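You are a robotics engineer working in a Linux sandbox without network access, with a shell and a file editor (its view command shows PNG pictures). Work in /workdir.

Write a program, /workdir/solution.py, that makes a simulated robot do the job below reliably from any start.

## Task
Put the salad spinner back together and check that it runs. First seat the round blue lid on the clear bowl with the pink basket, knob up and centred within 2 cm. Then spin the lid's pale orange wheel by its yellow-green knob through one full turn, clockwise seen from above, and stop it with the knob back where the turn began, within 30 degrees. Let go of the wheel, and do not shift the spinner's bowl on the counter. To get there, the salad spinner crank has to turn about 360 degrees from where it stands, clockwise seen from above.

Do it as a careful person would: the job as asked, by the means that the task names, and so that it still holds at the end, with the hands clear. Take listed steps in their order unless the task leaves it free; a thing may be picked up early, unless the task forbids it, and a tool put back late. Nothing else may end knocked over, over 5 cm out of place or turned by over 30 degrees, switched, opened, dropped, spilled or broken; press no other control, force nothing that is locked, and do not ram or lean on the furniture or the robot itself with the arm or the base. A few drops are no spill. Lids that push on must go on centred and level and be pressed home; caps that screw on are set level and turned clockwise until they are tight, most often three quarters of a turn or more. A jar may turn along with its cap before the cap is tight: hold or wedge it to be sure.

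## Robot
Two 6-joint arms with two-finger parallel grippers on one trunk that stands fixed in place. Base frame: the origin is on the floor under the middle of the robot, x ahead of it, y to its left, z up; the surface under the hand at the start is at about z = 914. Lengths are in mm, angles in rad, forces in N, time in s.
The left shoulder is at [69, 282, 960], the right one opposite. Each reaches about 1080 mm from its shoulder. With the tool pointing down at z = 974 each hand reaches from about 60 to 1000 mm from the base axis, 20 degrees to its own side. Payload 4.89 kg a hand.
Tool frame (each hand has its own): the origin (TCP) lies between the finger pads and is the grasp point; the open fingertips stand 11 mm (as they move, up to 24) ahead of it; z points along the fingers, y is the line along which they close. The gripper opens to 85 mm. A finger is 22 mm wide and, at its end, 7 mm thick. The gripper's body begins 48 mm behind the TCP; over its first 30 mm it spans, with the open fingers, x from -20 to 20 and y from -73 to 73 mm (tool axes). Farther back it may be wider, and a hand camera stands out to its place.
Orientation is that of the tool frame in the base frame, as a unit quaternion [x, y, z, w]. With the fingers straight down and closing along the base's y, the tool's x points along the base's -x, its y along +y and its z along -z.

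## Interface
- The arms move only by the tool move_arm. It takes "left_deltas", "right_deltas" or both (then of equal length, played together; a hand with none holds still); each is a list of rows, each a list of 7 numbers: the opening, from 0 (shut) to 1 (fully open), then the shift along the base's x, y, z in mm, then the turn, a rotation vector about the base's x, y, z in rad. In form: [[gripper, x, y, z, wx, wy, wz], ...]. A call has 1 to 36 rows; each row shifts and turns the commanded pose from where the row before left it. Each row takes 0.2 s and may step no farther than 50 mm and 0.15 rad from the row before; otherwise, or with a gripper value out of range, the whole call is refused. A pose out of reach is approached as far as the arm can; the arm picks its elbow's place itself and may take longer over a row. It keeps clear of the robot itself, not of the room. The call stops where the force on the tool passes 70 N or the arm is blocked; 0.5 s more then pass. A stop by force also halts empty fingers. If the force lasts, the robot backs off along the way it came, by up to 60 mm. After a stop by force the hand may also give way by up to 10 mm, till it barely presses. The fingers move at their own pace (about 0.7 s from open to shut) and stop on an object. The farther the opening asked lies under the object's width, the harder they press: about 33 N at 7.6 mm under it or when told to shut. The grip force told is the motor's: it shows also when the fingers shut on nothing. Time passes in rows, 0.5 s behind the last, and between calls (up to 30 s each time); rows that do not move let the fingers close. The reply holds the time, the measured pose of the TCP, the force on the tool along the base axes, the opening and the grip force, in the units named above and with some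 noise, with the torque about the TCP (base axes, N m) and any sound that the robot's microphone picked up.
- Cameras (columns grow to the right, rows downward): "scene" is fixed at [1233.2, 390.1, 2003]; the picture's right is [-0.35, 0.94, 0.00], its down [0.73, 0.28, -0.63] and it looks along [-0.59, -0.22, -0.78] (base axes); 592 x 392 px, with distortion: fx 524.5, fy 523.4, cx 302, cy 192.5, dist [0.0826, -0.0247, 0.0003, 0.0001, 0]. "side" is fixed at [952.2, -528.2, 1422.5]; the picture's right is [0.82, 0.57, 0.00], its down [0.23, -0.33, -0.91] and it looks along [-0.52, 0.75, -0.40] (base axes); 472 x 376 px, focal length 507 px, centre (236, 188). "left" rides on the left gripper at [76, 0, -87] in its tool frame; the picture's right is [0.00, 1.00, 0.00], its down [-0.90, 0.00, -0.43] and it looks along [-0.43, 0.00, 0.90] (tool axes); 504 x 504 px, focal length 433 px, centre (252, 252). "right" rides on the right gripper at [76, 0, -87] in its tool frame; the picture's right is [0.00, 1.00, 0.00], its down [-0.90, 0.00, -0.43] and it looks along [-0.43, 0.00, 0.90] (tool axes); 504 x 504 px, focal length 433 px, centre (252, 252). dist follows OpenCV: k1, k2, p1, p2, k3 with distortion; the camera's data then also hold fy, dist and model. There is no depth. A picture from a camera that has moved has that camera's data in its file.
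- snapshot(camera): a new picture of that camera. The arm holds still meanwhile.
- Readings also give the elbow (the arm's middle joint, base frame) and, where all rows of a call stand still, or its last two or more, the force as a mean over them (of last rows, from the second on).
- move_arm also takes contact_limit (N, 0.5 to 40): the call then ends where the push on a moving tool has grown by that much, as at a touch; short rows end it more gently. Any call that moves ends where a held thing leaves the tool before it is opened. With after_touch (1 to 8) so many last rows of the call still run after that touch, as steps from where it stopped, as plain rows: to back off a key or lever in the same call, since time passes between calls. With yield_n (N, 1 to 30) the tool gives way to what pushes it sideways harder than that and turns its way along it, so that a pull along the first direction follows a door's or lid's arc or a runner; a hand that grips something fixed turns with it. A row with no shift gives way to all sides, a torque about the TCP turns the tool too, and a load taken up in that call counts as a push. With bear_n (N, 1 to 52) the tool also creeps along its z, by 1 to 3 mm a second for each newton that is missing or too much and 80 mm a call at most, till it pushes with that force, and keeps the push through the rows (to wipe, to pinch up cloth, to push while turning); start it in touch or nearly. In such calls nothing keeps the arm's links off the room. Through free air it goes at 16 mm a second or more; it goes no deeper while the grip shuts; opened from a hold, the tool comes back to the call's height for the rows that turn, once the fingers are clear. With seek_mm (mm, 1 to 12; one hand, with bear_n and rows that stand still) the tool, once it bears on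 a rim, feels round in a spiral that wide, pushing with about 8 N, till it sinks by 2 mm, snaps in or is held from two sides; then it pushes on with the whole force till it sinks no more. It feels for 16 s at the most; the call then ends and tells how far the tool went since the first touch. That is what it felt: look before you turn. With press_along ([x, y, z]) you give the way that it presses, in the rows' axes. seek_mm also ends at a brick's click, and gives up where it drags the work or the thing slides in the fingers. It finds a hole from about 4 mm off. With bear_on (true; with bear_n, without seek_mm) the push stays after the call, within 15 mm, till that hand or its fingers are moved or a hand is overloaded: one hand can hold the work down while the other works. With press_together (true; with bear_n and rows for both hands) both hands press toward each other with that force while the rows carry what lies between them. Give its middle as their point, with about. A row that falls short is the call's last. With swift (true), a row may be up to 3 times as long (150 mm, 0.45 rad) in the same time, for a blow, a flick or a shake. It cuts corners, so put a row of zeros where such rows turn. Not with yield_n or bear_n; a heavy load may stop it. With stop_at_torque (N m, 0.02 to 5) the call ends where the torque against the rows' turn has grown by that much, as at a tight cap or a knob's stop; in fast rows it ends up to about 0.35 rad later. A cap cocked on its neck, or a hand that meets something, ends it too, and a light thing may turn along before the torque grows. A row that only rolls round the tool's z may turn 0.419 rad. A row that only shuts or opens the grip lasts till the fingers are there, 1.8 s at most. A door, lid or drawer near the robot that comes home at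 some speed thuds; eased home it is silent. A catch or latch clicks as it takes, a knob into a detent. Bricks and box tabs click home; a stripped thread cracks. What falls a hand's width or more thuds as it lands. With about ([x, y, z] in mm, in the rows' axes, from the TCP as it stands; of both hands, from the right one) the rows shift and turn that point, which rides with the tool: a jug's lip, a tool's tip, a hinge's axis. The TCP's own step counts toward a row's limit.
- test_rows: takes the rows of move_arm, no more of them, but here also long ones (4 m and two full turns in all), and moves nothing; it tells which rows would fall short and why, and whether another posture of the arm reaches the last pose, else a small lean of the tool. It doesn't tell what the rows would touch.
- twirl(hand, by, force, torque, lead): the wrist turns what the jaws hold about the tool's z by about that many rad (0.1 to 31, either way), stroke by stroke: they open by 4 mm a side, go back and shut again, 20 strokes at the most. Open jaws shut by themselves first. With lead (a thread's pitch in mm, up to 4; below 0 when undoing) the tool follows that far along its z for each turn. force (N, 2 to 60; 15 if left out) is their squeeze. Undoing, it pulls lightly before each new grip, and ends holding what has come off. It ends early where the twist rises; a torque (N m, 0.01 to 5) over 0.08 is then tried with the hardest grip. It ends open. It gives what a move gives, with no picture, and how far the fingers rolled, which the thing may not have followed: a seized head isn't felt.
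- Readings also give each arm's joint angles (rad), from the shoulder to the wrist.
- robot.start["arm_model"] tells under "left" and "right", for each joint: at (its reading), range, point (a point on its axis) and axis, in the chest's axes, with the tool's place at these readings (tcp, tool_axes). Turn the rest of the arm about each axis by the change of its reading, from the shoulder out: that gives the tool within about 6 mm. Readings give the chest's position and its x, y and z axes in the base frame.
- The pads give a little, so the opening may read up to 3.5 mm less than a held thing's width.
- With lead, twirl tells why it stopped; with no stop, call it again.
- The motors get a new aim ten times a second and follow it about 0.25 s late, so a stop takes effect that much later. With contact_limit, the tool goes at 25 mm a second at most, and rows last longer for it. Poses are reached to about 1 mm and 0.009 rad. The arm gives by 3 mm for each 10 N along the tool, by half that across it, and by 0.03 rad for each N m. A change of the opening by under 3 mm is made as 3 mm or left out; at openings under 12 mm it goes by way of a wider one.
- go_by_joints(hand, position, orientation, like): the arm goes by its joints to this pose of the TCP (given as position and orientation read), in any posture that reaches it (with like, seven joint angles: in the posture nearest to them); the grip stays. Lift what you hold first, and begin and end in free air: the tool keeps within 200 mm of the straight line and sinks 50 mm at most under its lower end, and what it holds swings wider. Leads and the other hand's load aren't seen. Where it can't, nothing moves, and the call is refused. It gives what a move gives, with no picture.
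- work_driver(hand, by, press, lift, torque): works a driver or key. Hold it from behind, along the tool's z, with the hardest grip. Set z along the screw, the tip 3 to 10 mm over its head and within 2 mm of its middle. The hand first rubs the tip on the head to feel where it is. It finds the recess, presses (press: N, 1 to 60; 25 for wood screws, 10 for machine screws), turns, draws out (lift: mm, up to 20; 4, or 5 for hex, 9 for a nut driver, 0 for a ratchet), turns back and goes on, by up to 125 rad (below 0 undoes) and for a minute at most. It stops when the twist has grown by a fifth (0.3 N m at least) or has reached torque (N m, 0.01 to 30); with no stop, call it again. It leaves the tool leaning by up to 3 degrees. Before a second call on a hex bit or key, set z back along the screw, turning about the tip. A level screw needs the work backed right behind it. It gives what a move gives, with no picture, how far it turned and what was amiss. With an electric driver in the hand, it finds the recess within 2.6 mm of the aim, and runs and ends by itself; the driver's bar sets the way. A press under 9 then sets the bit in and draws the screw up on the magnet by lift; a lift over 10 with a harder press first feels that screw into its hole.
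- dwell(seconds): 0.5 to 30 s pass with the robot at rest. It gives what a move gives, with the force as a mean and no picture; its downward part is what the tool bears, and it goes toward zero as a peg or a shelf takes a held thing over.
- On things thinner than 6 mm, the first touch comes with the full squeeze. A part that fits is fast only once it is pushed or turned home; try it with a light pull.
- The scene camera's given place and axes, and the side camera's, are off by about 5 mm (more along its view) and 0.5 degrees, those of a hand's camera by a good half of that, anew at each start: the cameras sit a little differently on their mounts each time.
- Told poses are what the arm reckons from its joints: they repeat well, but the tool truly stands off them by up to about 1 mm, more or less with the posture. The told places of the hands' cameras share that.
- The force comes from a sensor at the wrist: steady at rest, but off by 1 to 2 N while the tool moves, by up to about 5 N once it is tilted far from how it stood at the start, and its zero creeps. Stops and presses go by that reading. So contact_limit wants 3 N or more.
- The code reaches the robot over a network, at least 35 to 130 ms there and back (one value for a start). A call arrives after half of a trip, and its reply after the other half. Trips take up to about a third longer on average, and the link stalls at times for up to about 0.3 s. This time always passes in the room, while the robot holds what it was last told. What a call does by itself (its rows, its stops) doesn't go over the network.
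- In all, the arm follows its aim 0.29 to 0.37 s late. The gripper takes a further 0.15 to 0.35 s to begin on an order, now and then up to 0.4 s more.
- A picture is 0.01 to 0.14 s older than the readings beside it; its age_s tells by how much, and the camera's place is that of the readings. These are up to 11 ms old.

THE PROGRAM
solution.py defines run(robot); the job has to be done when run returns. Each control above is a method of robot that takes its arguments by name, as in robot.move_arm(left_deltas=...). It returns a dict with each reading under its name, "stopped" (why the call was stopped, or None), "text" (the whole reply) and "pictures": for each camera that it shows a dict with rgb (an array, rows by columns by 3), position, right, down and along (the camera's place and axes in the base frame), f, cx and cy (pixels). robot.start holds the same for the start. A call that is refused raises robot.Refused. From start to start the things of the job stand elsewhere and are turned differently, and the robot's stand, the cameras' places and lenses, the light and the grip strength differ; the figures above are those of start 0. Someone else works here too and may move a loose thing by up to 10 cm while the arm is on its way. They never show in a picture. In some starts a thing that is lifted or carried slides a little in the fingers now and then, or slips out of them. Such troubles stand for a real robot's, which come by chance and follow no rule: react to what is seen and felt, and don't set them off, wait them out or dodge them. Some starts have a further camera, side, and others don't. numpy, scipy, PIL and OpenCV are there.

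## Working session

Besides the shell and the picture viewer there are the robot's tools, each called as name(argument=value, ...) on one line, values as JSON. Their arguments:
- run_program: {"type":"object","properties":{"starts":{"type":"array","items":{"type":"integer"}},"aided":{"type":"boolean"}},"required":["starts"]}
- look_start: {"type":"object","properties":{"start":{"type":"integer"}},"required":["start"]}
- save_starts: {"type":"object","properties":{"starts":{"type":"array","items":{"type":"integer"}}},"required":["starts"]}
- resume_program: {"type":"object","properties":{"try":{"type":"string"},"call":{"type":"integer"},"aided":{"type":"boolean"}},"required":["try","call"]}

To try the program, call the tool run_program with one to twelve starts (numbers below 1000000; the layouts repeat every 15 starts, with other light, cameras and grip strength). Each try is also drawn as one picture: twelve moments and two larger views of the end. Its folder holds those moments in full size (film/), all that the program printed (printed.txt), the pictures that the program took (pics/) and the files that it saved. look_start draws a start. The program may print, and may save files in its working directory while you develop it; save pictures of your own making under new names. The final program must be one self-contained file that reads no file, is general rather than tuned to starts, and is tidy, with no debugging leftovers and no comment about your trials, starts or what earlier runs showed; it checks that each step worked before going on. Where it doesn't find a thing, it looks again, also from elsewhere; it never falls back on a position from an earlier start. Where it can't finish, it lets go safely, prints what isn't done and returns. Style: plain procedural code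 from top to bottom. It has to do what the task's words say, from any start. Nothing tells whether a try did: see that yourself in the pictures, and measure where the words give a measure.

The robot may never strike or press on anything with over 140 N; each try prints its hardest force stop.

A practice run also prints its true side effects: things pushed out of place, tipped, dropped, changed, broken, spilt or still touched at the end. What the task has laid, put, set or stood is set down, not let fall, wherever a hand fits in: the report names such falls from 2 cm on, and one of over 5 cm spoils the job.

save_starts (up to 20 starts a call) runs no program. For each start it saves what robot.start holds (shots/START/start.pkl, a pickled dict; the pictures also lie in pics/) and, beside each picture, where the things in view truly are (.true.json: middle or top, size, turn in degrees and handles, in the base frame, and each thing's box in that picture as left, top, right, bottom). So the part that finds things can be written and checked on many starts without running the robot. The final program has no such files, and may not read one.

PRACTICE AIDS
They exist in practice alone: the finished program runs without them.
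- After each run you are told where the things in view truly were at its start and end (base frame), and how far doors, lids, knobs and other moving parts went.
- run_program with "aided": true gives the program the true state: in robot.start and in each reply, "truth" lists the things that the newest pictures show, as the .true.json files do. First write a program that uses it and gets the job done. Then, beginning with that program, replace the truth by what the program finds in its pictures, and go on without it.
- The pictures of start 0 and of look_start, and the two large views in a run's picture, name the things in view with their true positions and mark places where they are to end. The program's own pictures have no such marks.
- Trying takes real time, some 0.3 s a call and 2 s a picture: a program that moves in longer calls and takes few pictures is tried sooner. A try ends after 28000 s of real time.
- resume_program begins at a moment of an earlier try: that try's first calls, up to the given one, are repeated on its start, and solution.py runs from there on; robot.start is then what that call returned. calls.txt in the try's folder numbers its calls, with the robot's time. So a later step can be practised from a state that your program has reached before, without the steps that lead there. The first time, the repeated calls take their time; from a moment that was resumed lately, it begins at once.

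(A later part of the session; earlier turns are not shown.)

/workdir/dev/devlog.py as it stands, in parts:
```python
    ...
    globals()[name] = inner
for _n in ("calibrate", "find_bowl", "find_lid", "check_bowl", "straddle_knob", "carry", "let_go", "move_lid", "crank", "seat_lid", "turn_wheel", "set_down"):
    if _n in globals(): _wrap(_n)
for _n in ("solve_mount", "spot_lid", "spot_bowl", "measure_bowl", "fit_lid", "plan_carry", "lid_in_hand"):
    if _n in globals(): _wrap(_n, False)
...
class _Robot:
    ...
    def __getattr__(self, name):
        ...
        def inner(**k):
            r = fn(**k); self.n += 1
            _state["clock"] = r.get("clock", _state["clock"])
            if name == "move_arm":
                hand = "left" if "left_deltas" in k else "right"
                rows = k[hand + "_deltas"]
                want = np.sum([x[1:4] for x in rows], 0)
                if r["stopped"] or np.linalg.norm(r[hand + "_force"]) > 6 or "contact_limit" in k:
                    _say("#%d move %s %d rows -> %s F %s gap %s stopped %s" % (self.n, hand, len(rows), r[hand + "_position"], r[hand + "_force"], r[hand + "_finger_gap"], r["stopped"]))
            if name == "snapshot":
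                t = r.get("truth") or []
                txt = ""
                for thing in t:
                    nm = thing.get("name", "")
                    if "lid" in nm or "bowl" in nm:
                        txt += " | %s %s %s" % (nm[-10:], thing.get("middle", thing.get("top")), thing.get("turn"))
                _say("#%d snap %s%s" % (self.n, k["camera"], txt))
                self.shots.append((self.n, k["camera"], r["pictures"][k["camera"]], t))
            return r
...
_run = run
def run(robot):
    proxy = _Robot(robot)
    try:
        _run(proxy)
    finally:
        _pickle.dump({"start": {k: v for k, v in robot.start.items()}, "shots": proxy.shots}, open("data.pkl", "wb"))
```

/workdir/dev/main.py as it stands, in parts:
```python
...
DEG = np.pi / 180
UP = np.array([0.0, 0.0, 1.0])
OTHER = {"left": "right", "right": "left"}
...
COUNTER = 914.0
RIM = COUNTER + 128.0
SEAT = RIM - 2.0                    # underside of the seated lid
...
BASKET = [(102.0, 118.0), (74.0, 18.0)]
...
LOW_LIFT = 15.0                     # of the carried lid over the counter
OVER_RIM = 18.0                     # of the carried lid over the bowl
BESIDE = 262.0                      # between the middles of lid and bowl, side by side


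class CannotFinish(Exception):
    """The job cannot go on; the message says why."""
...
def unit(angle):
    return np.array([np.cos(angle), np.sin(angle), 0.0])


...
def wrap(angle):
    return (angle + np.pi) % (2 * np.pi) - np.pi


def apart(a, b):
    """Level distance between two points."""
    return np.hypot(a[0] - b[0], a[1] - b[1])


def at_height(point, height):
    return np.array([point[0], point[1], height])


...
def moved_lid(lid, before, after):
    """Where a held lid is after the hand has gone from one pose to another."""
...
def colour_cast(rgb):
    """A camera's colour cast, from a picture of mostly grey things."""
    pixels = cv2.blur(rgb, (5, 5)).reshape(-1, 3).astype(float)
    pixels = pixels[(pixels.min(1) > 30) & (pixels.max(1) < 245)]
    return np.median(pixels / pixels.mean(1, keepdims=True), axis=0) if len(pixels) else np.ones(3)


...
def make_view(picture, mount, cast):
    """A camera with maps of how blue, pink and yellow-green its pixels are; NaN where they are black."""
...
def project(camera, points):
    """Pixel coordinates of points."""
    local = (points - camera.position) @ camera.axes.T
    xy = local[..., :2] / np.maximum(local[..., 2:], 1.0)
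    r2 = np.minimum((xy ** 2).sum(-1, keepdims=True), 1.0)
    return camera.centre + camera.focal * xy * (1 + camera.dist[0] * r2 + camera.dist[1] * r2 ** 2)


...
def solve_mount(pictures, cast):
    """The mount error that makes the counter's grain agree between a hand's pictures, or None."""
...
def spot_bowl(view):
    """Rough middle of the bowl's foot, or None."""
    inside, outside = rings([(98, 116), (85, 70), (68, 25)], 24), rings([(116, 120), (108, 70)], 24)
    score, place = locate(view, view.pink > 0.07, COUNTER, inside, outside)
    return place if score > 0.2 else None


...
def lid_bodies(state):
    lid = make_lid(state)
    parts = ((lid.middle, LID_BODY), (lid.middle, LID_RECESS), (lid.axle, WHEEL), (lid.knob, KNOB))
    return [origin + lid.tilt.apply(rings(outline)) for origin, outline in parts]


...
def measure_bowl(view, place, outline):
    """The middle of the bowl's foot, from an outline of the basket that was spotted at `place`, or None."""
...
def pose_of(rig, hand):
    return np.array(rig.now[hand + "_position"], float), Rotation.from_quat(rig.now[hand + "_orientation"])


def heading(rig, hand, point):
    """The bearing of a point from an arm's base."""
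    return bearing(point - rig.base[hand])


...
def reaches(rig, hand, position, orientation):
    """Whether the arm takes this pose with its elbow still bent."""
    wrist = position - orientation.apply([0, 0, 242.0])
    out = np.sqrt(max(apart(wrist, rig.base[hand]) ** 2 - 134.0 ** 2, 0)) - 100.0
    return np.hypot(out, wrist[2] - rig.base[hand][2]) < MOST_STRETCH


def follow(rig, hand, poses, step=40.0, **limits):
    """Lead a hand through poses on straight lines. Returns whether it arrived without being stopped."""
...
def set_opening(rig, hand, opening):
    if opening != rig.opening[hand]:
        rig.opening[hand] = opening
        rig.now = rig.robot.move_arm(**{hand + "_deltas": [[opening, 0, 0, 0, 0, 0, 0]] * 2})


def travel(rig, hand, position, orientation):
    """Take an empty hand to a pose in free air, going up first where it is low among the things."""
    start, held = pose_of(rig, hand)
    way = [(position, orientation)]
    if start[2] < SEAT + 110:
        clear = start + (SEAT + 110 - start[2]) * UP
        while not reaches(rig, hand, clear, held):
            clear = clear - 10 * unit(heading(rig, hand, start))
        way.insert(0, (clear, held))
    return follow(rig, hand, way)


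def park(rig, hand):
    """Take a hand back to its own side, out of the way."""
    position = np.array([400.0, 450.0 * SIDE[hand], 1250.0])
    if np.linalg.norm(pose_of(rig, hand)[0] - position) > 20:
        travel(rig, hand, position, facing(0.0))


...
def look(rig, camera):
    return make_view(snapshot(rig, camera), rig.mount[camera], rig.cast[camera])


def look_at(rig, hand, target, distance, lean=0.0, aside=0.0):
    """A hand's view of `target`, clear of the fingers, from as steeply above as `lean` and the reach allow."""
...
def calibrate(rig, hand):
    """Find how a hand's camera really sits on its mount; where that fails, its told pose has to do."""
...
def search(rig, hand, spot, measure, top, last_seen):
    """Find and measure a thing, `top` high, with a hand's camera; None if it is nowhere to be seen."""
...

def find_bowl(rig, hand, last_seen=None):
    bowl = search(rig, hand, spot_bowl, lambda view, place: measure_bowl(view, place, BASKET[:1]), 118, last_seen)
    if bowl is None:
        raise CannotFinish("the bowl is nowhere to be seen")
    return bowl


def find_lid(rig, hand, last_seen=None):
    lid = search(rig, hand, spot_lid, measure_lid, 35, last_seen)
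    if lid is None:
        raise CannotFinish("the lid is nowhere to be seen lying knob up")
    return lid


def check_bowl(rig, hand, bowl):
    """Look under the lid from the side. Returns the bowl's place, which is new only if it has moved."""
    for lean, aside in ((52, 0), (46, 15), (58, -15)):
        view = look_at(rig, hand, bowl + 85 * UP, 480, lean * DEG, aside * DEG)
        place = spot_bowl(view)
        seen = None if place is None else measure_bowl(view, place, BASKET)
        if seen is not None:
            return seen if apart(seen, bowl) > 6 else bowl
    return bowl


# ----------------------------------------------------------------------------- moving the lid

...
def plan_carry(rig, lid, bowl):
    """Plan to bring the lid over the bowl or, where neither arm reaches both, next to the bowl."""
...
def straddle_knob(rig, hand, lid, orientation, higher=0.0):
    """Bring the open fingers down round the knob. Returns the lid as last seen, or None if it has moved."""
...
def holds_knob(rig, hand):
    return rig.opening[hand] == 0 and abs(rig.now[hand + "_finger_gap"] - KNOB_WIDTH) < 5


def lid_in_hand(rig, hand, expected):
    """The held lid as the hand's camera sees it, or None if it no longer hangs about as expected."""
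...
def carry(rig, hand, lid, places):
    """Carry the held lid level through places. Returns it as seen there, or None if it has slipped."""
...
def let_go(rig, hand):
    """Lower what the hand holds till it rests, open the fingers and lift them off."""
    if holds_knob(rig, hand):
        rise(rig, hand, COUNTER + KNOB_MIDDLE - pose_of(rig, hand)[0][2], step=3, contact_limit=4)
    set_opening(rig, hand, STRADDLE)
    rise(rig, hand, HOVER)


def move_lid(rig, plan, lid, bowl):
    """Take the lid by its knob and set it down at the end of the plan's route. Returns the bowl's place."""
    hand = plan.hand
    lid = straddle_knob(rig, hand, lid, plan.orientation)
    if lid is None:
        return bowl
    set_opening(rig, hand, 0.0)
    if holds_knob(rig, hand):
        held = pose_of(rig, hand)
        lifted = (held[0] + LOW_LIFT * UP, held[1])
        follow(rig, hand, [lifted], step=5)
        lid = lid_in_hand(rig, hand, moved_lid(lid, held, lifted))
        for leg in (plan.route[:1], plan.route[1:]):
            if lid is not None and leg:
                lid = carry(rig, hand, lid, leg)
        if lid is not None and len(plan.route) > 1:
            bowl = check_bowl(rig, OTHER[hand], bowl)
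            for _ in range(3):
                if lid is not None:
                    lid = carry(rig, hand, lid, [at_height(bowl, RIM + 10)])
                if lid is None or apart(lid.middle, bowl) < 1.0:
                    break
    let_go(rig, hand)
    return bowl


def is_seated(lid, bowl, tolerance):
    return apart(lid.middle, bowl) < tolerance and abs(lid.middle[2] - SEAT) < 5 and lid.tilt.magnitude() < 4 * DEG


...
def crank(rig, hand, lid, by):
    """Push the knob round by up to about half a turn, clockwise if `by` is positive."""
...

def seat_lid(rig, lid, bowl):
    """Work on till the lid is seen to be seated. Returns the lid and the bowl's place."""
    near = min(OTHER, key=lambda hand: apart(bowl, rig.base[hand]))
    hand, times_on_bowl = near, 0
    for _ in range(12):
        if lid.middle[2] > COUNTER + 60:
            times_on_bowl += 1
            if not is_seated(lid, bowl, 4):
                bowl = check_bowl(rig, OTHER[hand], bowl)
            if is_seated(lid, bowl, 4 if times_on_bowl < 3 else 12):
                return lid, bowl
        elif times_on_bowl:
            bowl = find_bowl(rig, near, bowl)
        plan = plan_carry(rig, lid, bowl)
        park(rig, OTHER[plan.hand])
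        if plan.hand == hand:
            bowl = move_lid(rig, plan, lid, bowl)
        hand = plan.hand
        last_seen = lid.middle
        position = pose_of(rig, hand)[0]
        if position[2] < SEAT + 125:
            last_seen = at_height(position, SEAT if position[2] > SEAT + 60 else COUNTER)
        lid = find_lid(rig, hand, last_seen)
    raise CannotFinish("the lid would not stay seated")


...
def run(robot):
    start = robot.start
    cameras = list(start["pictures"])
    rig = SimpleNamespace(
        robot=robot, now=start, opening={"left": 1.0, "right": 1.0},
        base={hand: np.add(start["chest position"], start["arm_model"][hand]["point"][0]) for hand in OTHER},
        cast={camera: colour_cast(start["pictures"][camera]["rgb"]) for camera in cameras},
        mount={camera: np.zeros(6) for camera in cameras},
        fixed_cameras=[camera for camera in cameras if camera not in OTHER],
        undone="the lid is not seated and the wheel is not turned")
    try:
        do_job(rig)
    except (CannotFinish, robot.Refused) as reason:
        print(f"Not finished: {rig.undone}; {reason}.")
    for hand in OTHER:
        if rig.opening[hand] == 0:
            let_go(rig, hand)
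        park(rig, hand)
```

```bash
cd /workdir; python3 - <<'EOF'
import re
s=open('dev/main.py').read()

s=s.replace('''        clear = start + (SEAT + 110 - start[2]) * UP
        while not reaches(rig, hand, clear, held):
            clear = clear - 10 * unit(heading(rig, hand, start))
        way.insert(0, (clear, held))
''','''        above = [at_height(start, SEAT + 110) - back * unit(heading(rig, hand, start)) for back in range(0, 100, 10)]
        way.insert(0, (next((place for place in above if reaches(rig, hand, place, held)), above[-1]), held))
''')

s=s.replace('''def find_bowl(rig, hand, last_seen=None):
    bowl = search(rig, hand, spot_bowl, lambda view, place: measure_bowl(view, place, BASKET[:1]), 118, last_seen)
''','''def bowl_has_moved(rig):
    """Whether the scene camera sees the open bowl elsewhere than it did the last time."""
    before, seen = rig.bowl_in_scene, spot_bowl(look(rig, "scene"))
    if seen is None:
        return False
    rig.bowl_in_scene = seen
    return before is not None and apart(before, seen) > 12


def find_bowl(rig, hand, last_seen=None):
    bowl = search(rig, hand, spot_bowl, lambda view, place: measure_bowl(view, place, BASKET[:1]), 118, last_seen)
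''')

a=s.index('def check_bowl'); b=s.index('# ----------------------------------------------------------------------------- moving the lid')
s=s[:a]+'''def check_bowl(rig, hand, bowl):
    """Look under the lid from the side. Returns the bowl's place, which is new only if it has moved."""
    for lean, aside in ((52, 0), (46, 15), (58, -15)):
        view = look_at(rig, hand, bowl + 85 * UP, 480, lean * DEG, aside * DEG)
        for place in (bowl, spot_bowl(view)):
            seen = None if place is None else measure_bowl(view, place, BASKET)
            if seen is not None:
                return seen if apart(seen, bowl) > 6 else bowl
    return bowl


'''+s[b:]

a=s.index('def move_lid'); b=s.index('def is_seated')
s=s[:a]+'''def pick_up(rig, hand, lid, orientation):
    """Take the lid by its knob and lift it clear. Returns it as it hangs, or None."""
    lid = straddle_knob(rig, hand, lid, orientation)
    if lid is None:
        return None
    set_opening(rig, hand, 0.0)
    if not holds_knob(rig, hand):
        return None
    held = pose_of(rig, hand)
    lifted = (held[0] + LOW_LIFT * UP, held[1])
    follow(rig, hand, [lifted], step=5)
    return lid_in_hand(rig, hand, moved_lid(lid, held, lifted))


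def move_lid(rig, plan, lid, bowl):
    """Carry the lid along the plan's route and set it down there, or sooner if anything is amiss.

    Returns the bowl's place, or None if the bowl has to be looked for again.
    """
    hand = plan.hand
    lid = pick_up(rig, hand, lid, plan.orientation)
    for leg in (plan.route[:1], plan.route[1:]):
        if lid is not None and leg:
            if lid.middle[2] < RIM and bowl_has_moved(rig):
                lid = bowl = None
            else:
                lid = carry(rig, hand, lid, leg)
    if lid is not None and len(plan.route) > 1:
        bowl = check_bowl(rig, OTHER[hand], bowl)
        for _ in range(3):
            lid = carry(rig, hand, lid, [at_height(bowl, RIM + 10)])
            if lid is None or apart(lid.middle, bowl) < 1.0:
                break
    if rig.opening[hand] == 0:
        let_go(rig, hand)
    return bowl


'''+s[b:]

a=s.index('def seat_lid'); b=s.index('def run(robot)')
s=s[:a]+'''def nearer_hand(rig, point):
    return min(OTHER, key=lambda hand: apart(point, rig.base[hand]))


def seat_lid(rig, lid, bowl, tolerance):
    """Work on till the lid is seen to be seated. Returns the lid and the bowl's place."""
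    hand, times_on_bowl = nearer_hand(rig, bowl), 0
    for _ in range(12):
        if lid.middle[2] > COUNTER + 60:
            times_on_bowl += 1
            if not is_seated(lid, bowl, tolerance):
                bowl = check_bowl(rig, OTHER[hand], bowl)
            if is_seated(lid, bowl, tolerance if times_on_bowl < 3 else ROUGH_FIT):
                return lid, bowl
        plan = plan_carry(rig, lid, bowl)
        park(rig, OTHER[plan.hand])
        last_seen = lid.middle
        if plan.hand == hand:
            place = move_lid(rig, plan, lid, bowl)
            position = pose_of(rig, hand)[0]
            last_seen = at_height(position, SEAT if position[2] > SEAT + 60 else COUNTER)
            bowl = place if place is not None else find_bowl(rig, nearer_hand(rig, bowl), bowl)
        hand = plan.hand
        lid = find_lid(rig, hand, last_seen)
    raise CannotFinish("the lid would not stay seated")


def turn_wheel(rig, lid, bowl, first_angle):
    """Crank in strokes, looking after each. Returns the lid, the bowl's place and the angle turned."""
    hand = nearer_hand(rig, bowl)
    lid = find_lid(rig, hand, lid.middle)

    # If the wheel has turned a little while the lid was carried, the end is set between both beginnings.
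    goal, turned = 2 * np.pi - wrap(lid.wheel_angle - first_angle) / 2, 0.0
    for _ in range(8):
        by = goal - turned if abs(goal - turned) < 200 * DEG else np.pi
        before = lid.wheel_angle
        crank(rig, hand, lid, by)
        lid, bowl = seat_lid(rig, find_lid(rig, hand, lid.middle), bowl, ROUGH_FIT)
        turned += by / 2 + wrap(lid.wheel_angle - before - by / 2)
        if abs(goal - turned) < 8 * DEG:
            return lid, bowl, turned
    raise CannotFinish("the wheel would not follow")


def do_job(rig):
    for hand in OTHER:
        park(rig, hand)
    for hand in OTHER:
        calibrate(rig, hand)
    rig.bowl_in_scene = spot_bowl(look(rig, "scene"))
    bowl = find_bowl(rig, "left", rig.bowl_in_scene)
    lid = find_lid(rig, nearer_hand(rig, bowl))
    first_angle = lid.wheel_angle

    lid, bowl = seat_lid(rig, lid, bowl, CLOSE_FIT)
    rig.undone = "the wheel has not made its full turn"
    lid, bowl, turned = turn_wheel(rig, lid, bowl, first_angle)
    print(f"Done: the lid sits {apart(lid.middle, bowl):.1f} mm off the bowl's middle, "
          f"and the wheel has turned {turned / DEG:.0f} degrees clockwise.")


'''+s[b:]
s=s.replace('''BESIDE = 262.0                      # between the middles of lid and bowl, side by side
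''','''BESIDE = 262.0                      # between the middles of lid and bowl, side by side
CLOSE_FIT, ROUGH_FIT = 4.0, 12.0    # how far off the bowl's middle the lid should be, and may be
''')
s=s.replace('''        undone="the lid''','''        bowl_in_scene=None,
        undone="the lid''')
open('dev/main.py','w').write(s)

d=open('dev/devlog.py').read()
d=d.replace('''                    if "lid" in nm or "bowl" in nm:
                        txt += " | %s %s %s" % (nm[-10:], thing.get("middle", thing.get("top")), thing.get("turn"))''','''                    if nm == "salad spinner lid":
                        txt += " | lid %s tilt %s yaw %s" % (np.subtract(thing["centre"], [0, 0, 17]).tolist(), thing["tilt"], thing["yaw"])
                    if nm == "salad spinner":
                        txt += " | bowl %s" % thing["centre"][:2]
                    if nm == "salad spinner crank":
                        txt += " | crank %s" % thing["now"]''')
d=d.replace('"set_down"','"pick_up"').replace('"lid_in_hand")','"lid_in_hand", "bowl_has_moved")')
open('dev/devlog.py','w').write(d)
EOF
cat dev/main.py dev/devlog.py > solution.py; python3 -c "import ast;ast.parse(open('/workdir/solution.py').read())"
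```

```text
(no output)
```

run_program(starts=[0], aided=true)

```text
start 0: the program ran to its end; ended at 163 s after 113 calls; force stops 0; side effects: none; picture: runs/013_start0/film.png
truly, at the start (base frame, mm): salad spinner lid middle [596.0, -49.0, 931.0], turned 121.0 degrees; salad spinner middle [582.0, 284.0, 978.0], turned -81.0 degrees; salad spinner crank middle [590.0, -55.0, 956.0], turned to 0.0 degrees (shut 0.0, open 360.0); salad spinner basket middle [582.0, 284.0, 969.0], turned to -0.0 degrees (shut 0.0, open 360.0); gallon jar lid middle [722.0, -462.0, 1158.0], turned 0.0 degrees
truly, at the end (base frame, mm): salad spinner lid middle [581.0, 284.0, 1056.0], turned 148.0 degrees; salad spinner middle [581.0, 284.0, 978.0], turned -81.0 degrees; salad spinner crank middle [579.0, 276.0, 1081.0], turned to 361.7 degrees (shut 0.0, open 360.0); gallon jar lid middle [722.0, -462.0, 1158.0], turned 0.0 degrees; salad spinner basket middle [581.0, 284.0, 969.0], turned to 0.3 degrees (shut 0.0, open 360.0); gallon jar middle [722.0, -462.0, 1039.0], turned 0.0 degrees
truly, parts that move: salad spinner crank turns from 0 (shut) to 360 (open) degrees: 0 at the start, 0 to 361.7 on the way, 361.7 at the end; salad spinner basket turns from 0 (shut) to 360 (open) degrees: -0 at the start, -0 to 0.3 on the way, 0.3 at the end; oil drawer slides from 0 (shut) to 292 (open) mm: 0 at the start, 0 to 0 on the way, 0 at the end
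Done: the lid sits 0.8 mm off the bowl's middle, and the wheel has turned 359 degrees clockwise.
```

```bash
cd /workdir; cat runs/013_start0/log.txt | cut -c1-200
```

```text
   4.3 calibrate(left)
   7.8   #5 snap left | lid [596.0, -49.0, 914.0] tilt 0 yaw 121.0 | bowl [582.0, 284.0] | crank 0.0
  11.2   #8 snap left | lid [596.0, -49.0, 914.0] tilt 0 yaw 121.0 | bowl [582.0, 284.0] | crank 0.0
  14.5   #11 snap left | lid [596.0, -49.0, 914.0] tilt 0 yaw 121.0 | bowl [582.0, 284.0] | crank 0.0
  17.9   #14 snap left | lid [596.0, -49.0, 914.0] tilt 0 yaw 121.0 | bowl [582.0, 284.0] | crank 0.0
  20.6   #17 snap left | lid [596.0, -49.0, 914.0] tilt 0 yaw 121.0 | bowl [582.0, 284.0] | crank 0.0
  20.6   solve_mount -> [2.013, 1.926, 7.132, -0.008, -0.0, -0.001]
  24.7 calibrate(right)
  28.4   #21 snap right | lid [596.0, -49.0, 914.0] tilt 0 yaw 121.0 | bowl [582.0, 284.0] | crank 0.0
  31.7   #24 snap right | lid [596.0, -49.0, 914.0] tilt 0 yaw 121.0 | bowl [582.0, 284.0] | crank 0.0
  35.0   #27 snap right | lid [596.0, -49.0, 914.0] tilt 0 yaw 121.0 | bowl [582.0, 284.0] | crank 0.0
  38.4   #30 snap right | lid [596.0, -49.0, 914.0] tilt 0 yaw 121.0 | bowl [582.0, 284.0] | crank 0.0
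  41.2   #33 snap right | lid [596.0, -49.0, 914.0] tilt 0 yaw 121.0 | bowl [582.0, 284.0] | crank 0.0
  41.2   solve_mount -> [-2.799, 0.177, 1.272, -0.003, 0.002, 0.002]
  46.5 #36 snap scene | lid [596.0, -49.0, 914.0] tilt 0 yaw 121.0 | bowl [582.0, 284.0] | crank 0.0
  46.5 spot_bowl -> [574.0, 283.0, 914.0]
  46.5 find_bowl(left, [574.0, 283.0, 914.0])
  49.9   #39 snap left | lid [596.0, -49.0, 914.0] tilt 0 yaw 121.0 | bowl [582.0, 284.0] | crank 0.0
  49.9   spot_bowl -> [580.0, 286.0, 914.0]
  49.9       agreed [0.86]
  49.9   measure_bowl -> [582.2, 283.5, 914.0]
  49.9 find_bowl -> [582.2, 283.5, 914.0]
  49.9 find_lid(left)
  51.2   #41 snap scene | lid [596.0, -49.0, 914.0] tilt 0 yaw 121.0 | bowl [582.0, 284.0] | crank 0.0
  51.2   spot_lid -> [590.0, -57.0, 914.0]
  55.3   #44 snap left | lid [596.0, -49.0, 914.0] tilt 0 yaw 121.0 | bowl [582.0, 284.0] | crank 0.0
  55.3   spot_lid -> [596.1, -50.7, 914.0]
  55.3       agreed [0.78, 1.0, 0.97, 1.0]
  55.3   fit_lid -> lid(595.8 -49.3 915.5 tilt 0.6 0.2 ax 268.0 cr 120.5 wa 147.4)
  55.3       agreed [0.79, 1.0, 0.98, 1.0]
  55.3   fit_lid -> lid(596.0 -49.8 914.2 tilt 0.0 -0.0 ax 268.6 cr 120.5 wa 148.2)
  55.3 find_lid -> lid(596.0 -49.8 914.2 tilt 0.0 -0.0 ax 268.6 cr 120.5 wa 148.2)
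  55.3 seat_lid(lid(596.0 -49.8 914.2 tilt 0.0 -0.0 ax 268.6 cr 120.5 wa 148.2), [582.2, 283.5, 914.0], 4.00)
  55.3   plan_carry -> plan(left lean 0 [[593.0, 22.0, 929.0], [593.0, 22.0, 1060.0], [582.0, 283.0, 1060.0]])
  55.3   move_lid(plan(left lean 0 [[593.0, 22.0, 929.0], [593.0, 22.0, 1060.0], [582.0, 283.0, 1060.0]]), lid(596.0 -49.8 914.2 tilt 0.0 -0.0 ax 268.6 cr 120.5 wa 148.2), [582.2, 283.5, 914.0])
  55.3     pick_up(left, lid(596.0 -49.8 914.2 tilt 0.0 -0.0 ax 268.6 cr 120.5 wa 148.2), R)
  55.3       straddle_knob(left, lid(596.0 -49.8 914.2 tilt 0.0 -0.0 ax 268.6 cr 120.5 wa 148.2), R)
  60.4         #48 snap left | lid [596.0, -49.0, 914.0] tilt 0 yaw 121.0 | bowl [582.0, 284.0] | crank 0.0
  60.4             agreed [0.78, 0.95, 0.91, 0.97]
  60.4         fit_lid -> lid(595.8 -49.8 915.1 tilt 0.2 0.1 ax 268.2 cr 121.0 wa 147.2)
  63.2         #49 move left 9 rows -> [575.8, -31.7, 979.5] F [-0.8, 0.3, -0.1] gap 53.2 stopped None
  64.3         #51 snap left | lid [596.0, -49.0, 914.0] tilt 0 yaw 121.0 | bowl [582.0, 284.0] | crank 0.0
  64.3             agreed [0.24, 1.0, 0.77, 1.0]
  64.3         fit_lid -> lid(595.9 -49.9 915.2 tilt 0.1 0.0 ax 267.8 cr 121.1 wa 146.8)
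  64.3       straddle_knob -> lid(595.9 -49.9 915.2 tilt 0.1 0.0 ax 267.8 cr 121.1 wa 146.8)
  68.9         #55 snap left | lid [596.0, -49.0, 929.0] tilt 0 yaw 122.0 | bowl [582.0, 284.0] | crank 0.8
  68.9             agreed [0.32, 0.98, 1.0, 1.0]
  68.9         fit_lid -> lid(597.3 -51.5 932.0 tilt -1.8 -2.3 ax 269.9 cr 121.4 wa 148.5)
  68.9       lid_in_hand -> lid(597.3 -51.5 932.0 tilt -1.8 -2.3 ax 269.9 cr 121.4 wa 148.5)
  68.9     pick_up -> lid(597.3 -51.5 932.0 tilt -1.8 -2.3 ax 269.9 cr 121.4 wa 148.5)
  70.2       #57 snap scene | lid [596.0, -49.0, 929.0] tilt 0 yaw 122.0 | bowl [582.0, 284.0] | crank 0.8
  70.2       spot_bowl -> [574.0, 283.0, 914.0]
  70.2     bowl_has_moved -> False
  70.2     carry(left, lid(597.3 -51.5 932.0 tilt -1.8 -2.3 ax 269.9 cr 121.4 wa 148.5), [[593.1, 21.7, 929.0]])
  72.9         #60 snap left | lid [592.0, 23.0, 926.0] tilt 3 yaw 127.0 | bowl [582.0, 284.0] | crank 0.8
  72.9             agreed [0.16, 0.98, 0.97, 1.0]
  72.9         fit_lid -> lid(592.4 21.1 928.8 tilt -0.3 0.8 ax 272.9 cr 126.3 wa 146.6)
  72.9       lid_in_hand -> lid(592.4 21.1 928.8 tilt -0.3 0.8 ax 272.9 cr 126.3 wa 146.6)
  72.9     carry -> lid(592.4 21.1 928.8 tilt -0.3 0.8 ax 272.9 cr 126.3 wa 146.6)
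  74.2       #62 snap scene | lid [592.0, 23.0, 926.0] tilt 3 yaw 127.0 | bowl [582.0, 284.0] | crank 0.8
  74.2       spot_bowl -> [574.0, 283.0, 914.0]
  74.2     bowl_has_moved -> False
  74.2     carry(left, lid(592.4 21.1 928.8 tilt -0.3 0.8 ax 272.9 cr 126.3 wa 146.6), [[593.1, 21.7, 1060.0],[582.2, 283.5, 1060.0]])
  79.8         #65 snap left | lid [580.0, 285.0, 1057.0] tilt 2 yaw 149.0 | bowl [582.0, 284.0] | crank 0.7
  79.8             agreed [0.28, 0.98, 0.93, 1.0]
  79.8         fit_lid -> lid(582.4 283.4 1060.2 tilt 0.3 -1.1 ax 297.1 cr 148.4 wa 148.7)
  79.8       lid_in_hand -> lid(582.4 283.4 1060.2 tilt 0.3 -1.1 ax 297.1 cr 148.4 wa 148.7)
  79.8     carry -> lid(582.4 283.4 1060.2 tilt 0.3 -1.1 ax 297.1 cr 148.4 wa 148.7)
  79.8     check_bowl(right, [582.2, 283.5, 914.0])
  84.5       #68 snap right | lid [580.0, 285.0, 1057.0] tilt 2 yaw 149.0 | bowl [582.0, 284.0] | crank 0.7
  84.5       spot_bowl -> [585.3, 293.7, 914.0]
  84.5           agreed [0.62]
  84.5       measure_bowl -> [582.8, 285.3, 914.0]
  84.5     check_bowl -> [582.2, 283.5, 914.0]
  84.5     carry(left, lid(582.4 283.4 1060.2 tilt 0.3 -1.1 ax 297.1 cr 148.4 wa 148.7), [[582.2, 283.5, 1052.0]])
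  86.8         #71 snap left | lid [580.0, 285.0, 1049.0] tilt 3 yaw 149.0 | bowl [582.0, 284.0] | crank 0.7
  86.8             agreed [0.28, 1.0, 0.93, 1.0]
  86.8         fit_lid -> lid(582.5 283.7 1051.8 tilt 0.0 -0.1 ax 297.1 cr 148.4 wa 148.8)
  86.8       lid_in_hand -> lid(582.5 283.7 1051.8 tilt 0.0 -0.1 ax 297.1 cr 148.4 wa 148.8)
  86.8     carry -> lid(582.5 283.7 1051.8 tilt 0.0 -0.1 ax 297.1 cr 148.4 wa 148.8)
  86.8     let_go(left)
  88.8       #72 move left 36 rows -> [557.5, 291.7, 1108.2] F [-0.4, -0.2, -1.9] gap 33.2 stopped stopped in row 5 (left hand): the force on the tool changed by as much as was asked; the commanded po
  91.8   move_lid -> [582.2, 283.5, 914.0]
  91.8   find_lid(left, [557.8, 291.6, 1040.0])
  99.7     #79 snap left | lid [582.0, 284.0, 1039.0] tilt 0 yaw 149.0 | bowl [582.0, 284.0] | crank 2.2
  99.7     spot_lid -> [583.0, 288.0, 1040.0]
  99.7         agreed [0.81, 1.0, 1.0, 1.0]
  99.7     fit_lid -> lid(581.8 284.2 1040.1 tilt 0.7 0.2 ax 295.8 cr 146.3 wa 149.5)
  99.7         agreed [0.82, 1.0, 1.0, 1.0]
  99.7     fit_lid -> lid(581.8 284.2 1040.0 tilt 0.5 0.2 ax 295.8 cr 146.4 wa 149.5)
  99.7   find_lid -> lid(581.8 284.2 1040.0 tilt 0.5 0.2 ax 295.8 cr 146.4 wa 149.5)
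  99.7 seat_lid -> [lid(581.8 284.2 1040.0 tilt 0.5 0.2 ax 295.8 cr 146.4 wa 149.5),[582.2, 283.5, 914.0]]
  99.7 turn_wheel(lid(581.8 284.2 1040.0 tilt 0.5 0.2 ax 295.8 cr 146.4 wa 149.5), [582.2, 283.5, 914.0], 2.59)
  99.7   find_lid(left, [581.8, 284.2, 1040.0])
 102.3     #82 snap left | lid [582.0, 284.0, 1039.0] tilt 0 yaw 149.0 | bowl [582.0, 284.0] | crank 2.2
 102.3     spot_lid -> [584.0, 287.0, 1040.0]
 102.3         agreed [0.82, 1.0, 1.0, 1.0]
 102.3     fit_lid -> lid(581.9 284.1 1040.0 tilt 0.6 0.3 ax 296.2 cr 146.3 wa 149.9)
 102.3         agreed [0.82, 1.0, 1.0, 1.0]
 102.3     fit_lid -> lid(581.9 284.0 1040.0 tilt 0.5 0.3 ax 296.2 cr 146.3 wa 149.9)
 102.3   find_lid -> lid(581.9 284.0 1040.0 tilt 0.5 0.3 ax 296.2 cr 146.3 wa 149.9)
 102.3   crank(left, lid(581.9 284.0 1040.0 tilt 0.5 0.3 ax 296.2 cr 146.3 wa 149.9), 3.14)
 102.3     straddle_knob(left, lid(581.9 284.0 1040.0 tilt 0.5 0.3 ax 296.2 cr 146.3 wa 149.9), R, 4.00)
 110.3       #86 snap left | lid [582.0, 284.0, 1039.0] tilt 0 yaw 149.0 | bowl [582.0, 284.0] | crank 2.2
 110.3           agreed [0.84, 0.78, 0.9, 1.0]
 110.3       fit_lid -> lid(581.2 285.1 1040.0 tilt 0.1 0.0 ax 294.7 cr 146.5 wa 148.2)
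 113.1       #87 move left 9 rows -> [556.2, 291.9, 1109.3] F [-0.9, 0.0, -0.2] gap 52.9 stopped None
 114.2       #89 snap left | lid [582.0, 284.0, 1039.0] tilt 0 yaw 149.0 | bowl [582.0, 284.0] | crank 2.2
 114.2           agreed [0.24, 0.95, 0.8, 1.0]
 114.2       fit_lid -> lid(581.0 285.1 1040.0 tilt 0.1 -0.0 ax 296.3 cr 146.6 wa 149.8)
 114.2     straddle_knob -> lid(581.0 285.1 1040.0 tilt 0.1 -0.0 ax 296.3 cr 146.6 wa 149.8)
 126.3   find_lid(left, [581.9, 284.0, 1040.0])
 131.0     #97 snap left | lid [581.0, 284.0, 1039.0] tilt 0 yaw 148.0 | bowl [581.0, 284.0] | crank 177.9
 131.0     spot_lid -> [581.2, 285.6, 1040.0]
 131.0         agreed [0.8, 0.94, 0.91, 0.98]
 131.0     fit_lid -> lid(581.3 283.4 1040.3 tilt 0.4 0.3 ax 295.8 cr 330.3 wa -34.5)
 131.0         agreed [0.82, 0.94, 0.91, 0.99]
 131.0     fit_lid -> lid(581.5 283.3 1040.0 tilt 0.3 0.1 ax 296.0 cr 330.3 wa -34.2)
 131.0   find_lid -> lid(581.5 283.3 1040.0 tilt 0.3 0.1 ax 296.0 cr 330.3 wa -34.2)
 131.0   seat_lid(lid(581.5 283.3 1040.0 tilt 0.3 0.1 ax 296.0 cr 330.3 wa -34.2), [582.2, 283.5, 914.0], 12.00)
 131.0   seat_lid -> [lid(581.5 283.3 1040.0 tilt 0.3 0.1 ax 296.0 cr 330.3 wa -34.2),[582.2, 283.5, 914.0]]
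 131.0   crank(left, lid(581.5 283.3 1040.0 tilt 0.3 0.1 ax 296.0 cr 330.3 wa -34.2), 3.20)
 131.0     straddle_knob(left, lid(581.5 283.3 1040.0 tilt 0.3 0.1 ax 296.0 cr 330.3 wa -34.2), R, 4.00)
 139.2       #101 snap left | lid [581.0, 284.0, 1039.0] tilt 0 yaw 148.0 | bowl [581.0, 284.0] | crank 177.9
 139.2           agreed [0.9, 0.89, 0.9, 1.0]
 139.2       fit_lid -> lid(581.3 284.2 1040.2 tilt 0.1 0.1 ax 295.5 cr 330.0 wa -34.5)
 141.8       #102 move left 8 rows -> [620.9, 251.7, 1109.5] F [-0.2, 0.1, -0.1] gap 52.9 stopped None
 143.0       #104 snap left | lid [581.0, 284.0, 1039.0] tilt 0 yaw 148.0 | bowl [581.0, 284.0] | crank 177.9
 143.0           agreed [1.0, 1.0, 0.89, 1.0]
 143.0       fit_lid -> lid(581.5 284.2 1040.5 tilt 0.1 0.0 ax 297.4 cr 329.5 wa -32.1)
 143.0     straddle_knob -> lid(581.5 284.2 1040.5 tilt 0.1 0.0 ax 297.4 cr 329.5 wa -32.1)
 155.3   find_lid(left, [581.5, 283.3, 1040.0])
 160.0     #112 snap left | lid [581.0, 284.0, 1039.0] tilt 0 yaw 148.0 | bowl [581.0, 284.0] | crank 361.7
 160.0     spot_lid -> [582.0, 287.3, 1040.0]
 160.0         agreed [0.8, 1.0, 1.0, 1.0]
 160.0     fit_lid -> lid(581.3 283.6 1039.9 tilt 0.5 0.2 ax 295.6 cr 146.3 wa 149.3)
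 160.0         agreed [0.81, 1.0, 1.0, 1.0]
 160.0     fit_lid -> lid(581.3 283.6 1040.0 tilt 0.4 0.3 ax 295.5 cr 146.3 wa 149.2)
 160.0   find_lid -> lid(581.3 283.6 1040.0 tilt 0.4 0.3 ax 295.5 cr 146.3 wa 149.2)
 160.0   seat_lid(lid(581.3 283.6 1040.0 tilt 0.4 0.3 ax 295.5 cr 146.3 wa 149.2), [582.2, 283.5, 914.0], 12.00)
 160.0   seat_lid -> [lid(581.3 283.6 1040.0 tilt 0.4 0.3 ax 295.5 cr 146.3 wa 149.2),[582.2, 283.5, 914.0]]
 160.0 turn_wheel -> [lid(581.3 283.6 1040.0 tilt 0.4 0.3 ax 295.5 cr 146.3 wa 149.2),[582.2, 283.5, 914.0],6.27]
```

View /workdir/runs/013_start0/film.png

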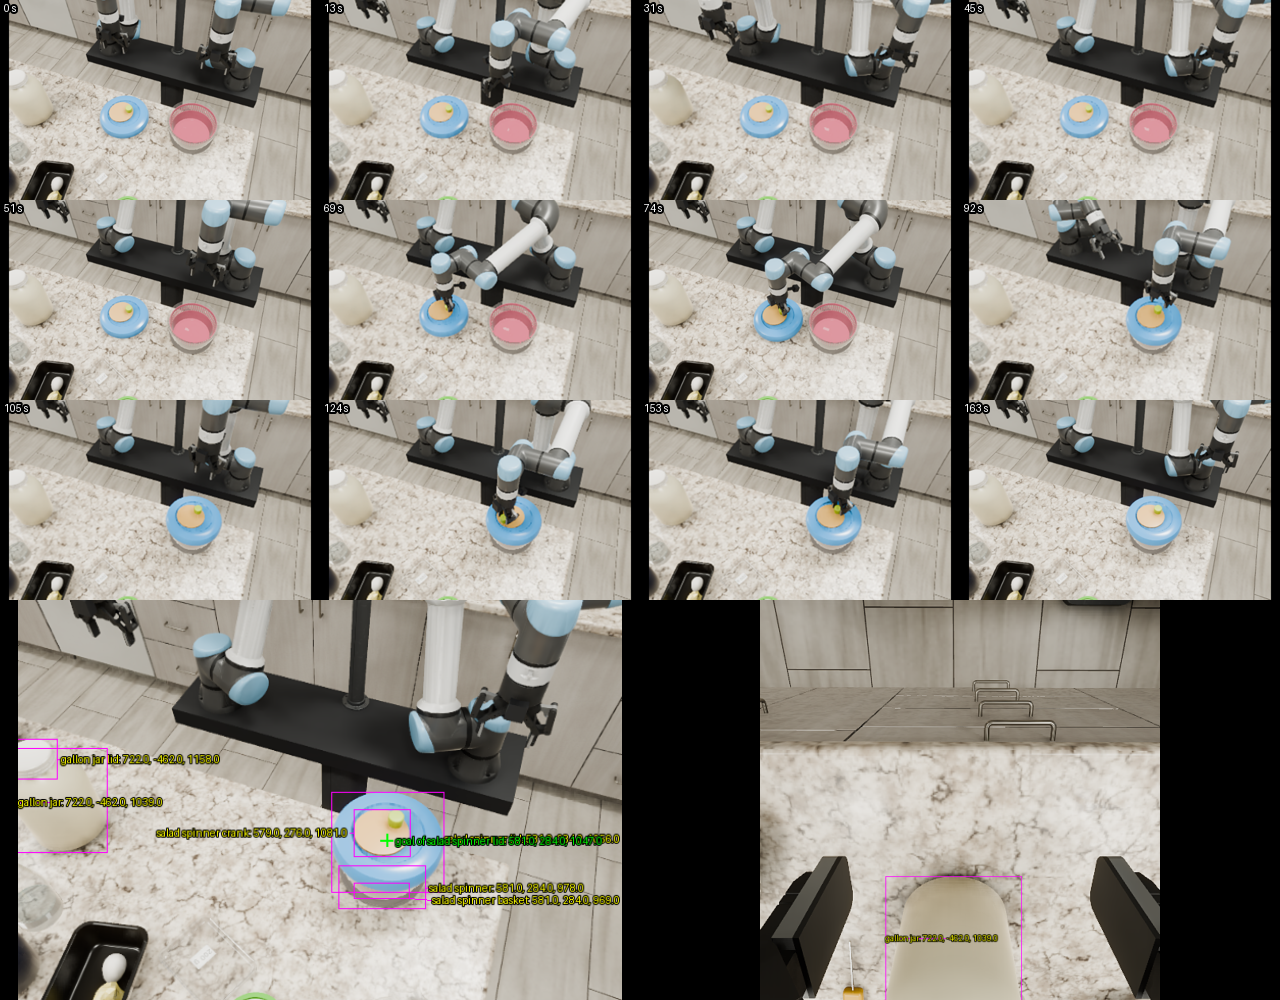

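```bash
cd /workdir/dev; cat > ov.py <<'EOF'
import pickle, sys, re
from main import *
from PIL import Image
def load(run):
    D=pickle.load(open(f'../runs/{run}/data.pkl','rb'))
    log=open(f'../runs/{run}/log.txt').read()
    return D,log
def tstate(t):
    T={x['name']:x for x in t}
    l=T['salad spinner lid']; c=T['salad spinner crank']
    L=np.array(l['centre'])-[0,0,17]; y=np.radians(l['yaw'])
    return np.r_[L,0,0,y+np.radians(146.2),y-np.radians(c['now'])]
def mounts(D):
    out={}
    for h in('left','right'):
        cast=colour_cast(D['start']['pictures'][h]['rgb'])
        pics=[p for n,c,p,t in D['shots'] if c==h][:5]
        m=solve_mount(pics,cast)
        out[h]=(m if m is not None else np.zeros(6),cast)
    return out
if __name__=='__main__':
    D,log=load(sys.argv[1]); M=mounts(D); ims=[]
    for n,c,p,t in D['shots']:
        if str(n) in sys.argv[2:]:
            v=make_view(p,*M[c]); im=cv2.resize(p['rgb'],None,fx=1.5,fy=1.5)
            for b in lid_bodies(tstate(t)):
                px=project(v,b); h=cv2.convexHull(px.astype(np.float32))[:,0]
                for q in h: cv2.circle(im,tuple(np.round((q+.5)*1.5-.5).astype(int).tolist()),1,(255,0,0),-1)
            ims.append(im)
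    Image.fromarray(np.concatenate(ims,1)).save('ov.png')
EOF
python3 ov.py 013_start0 51 55; python3 -c "
from PIL import Image
im=Image.open('/workdir/runs/013_start0/film.png').crop((320,780,630,910)).resize((1240,520),Image.LANCZOS); im.save('/workdir/dev/crop.png')"
```

```text
(no output)
```

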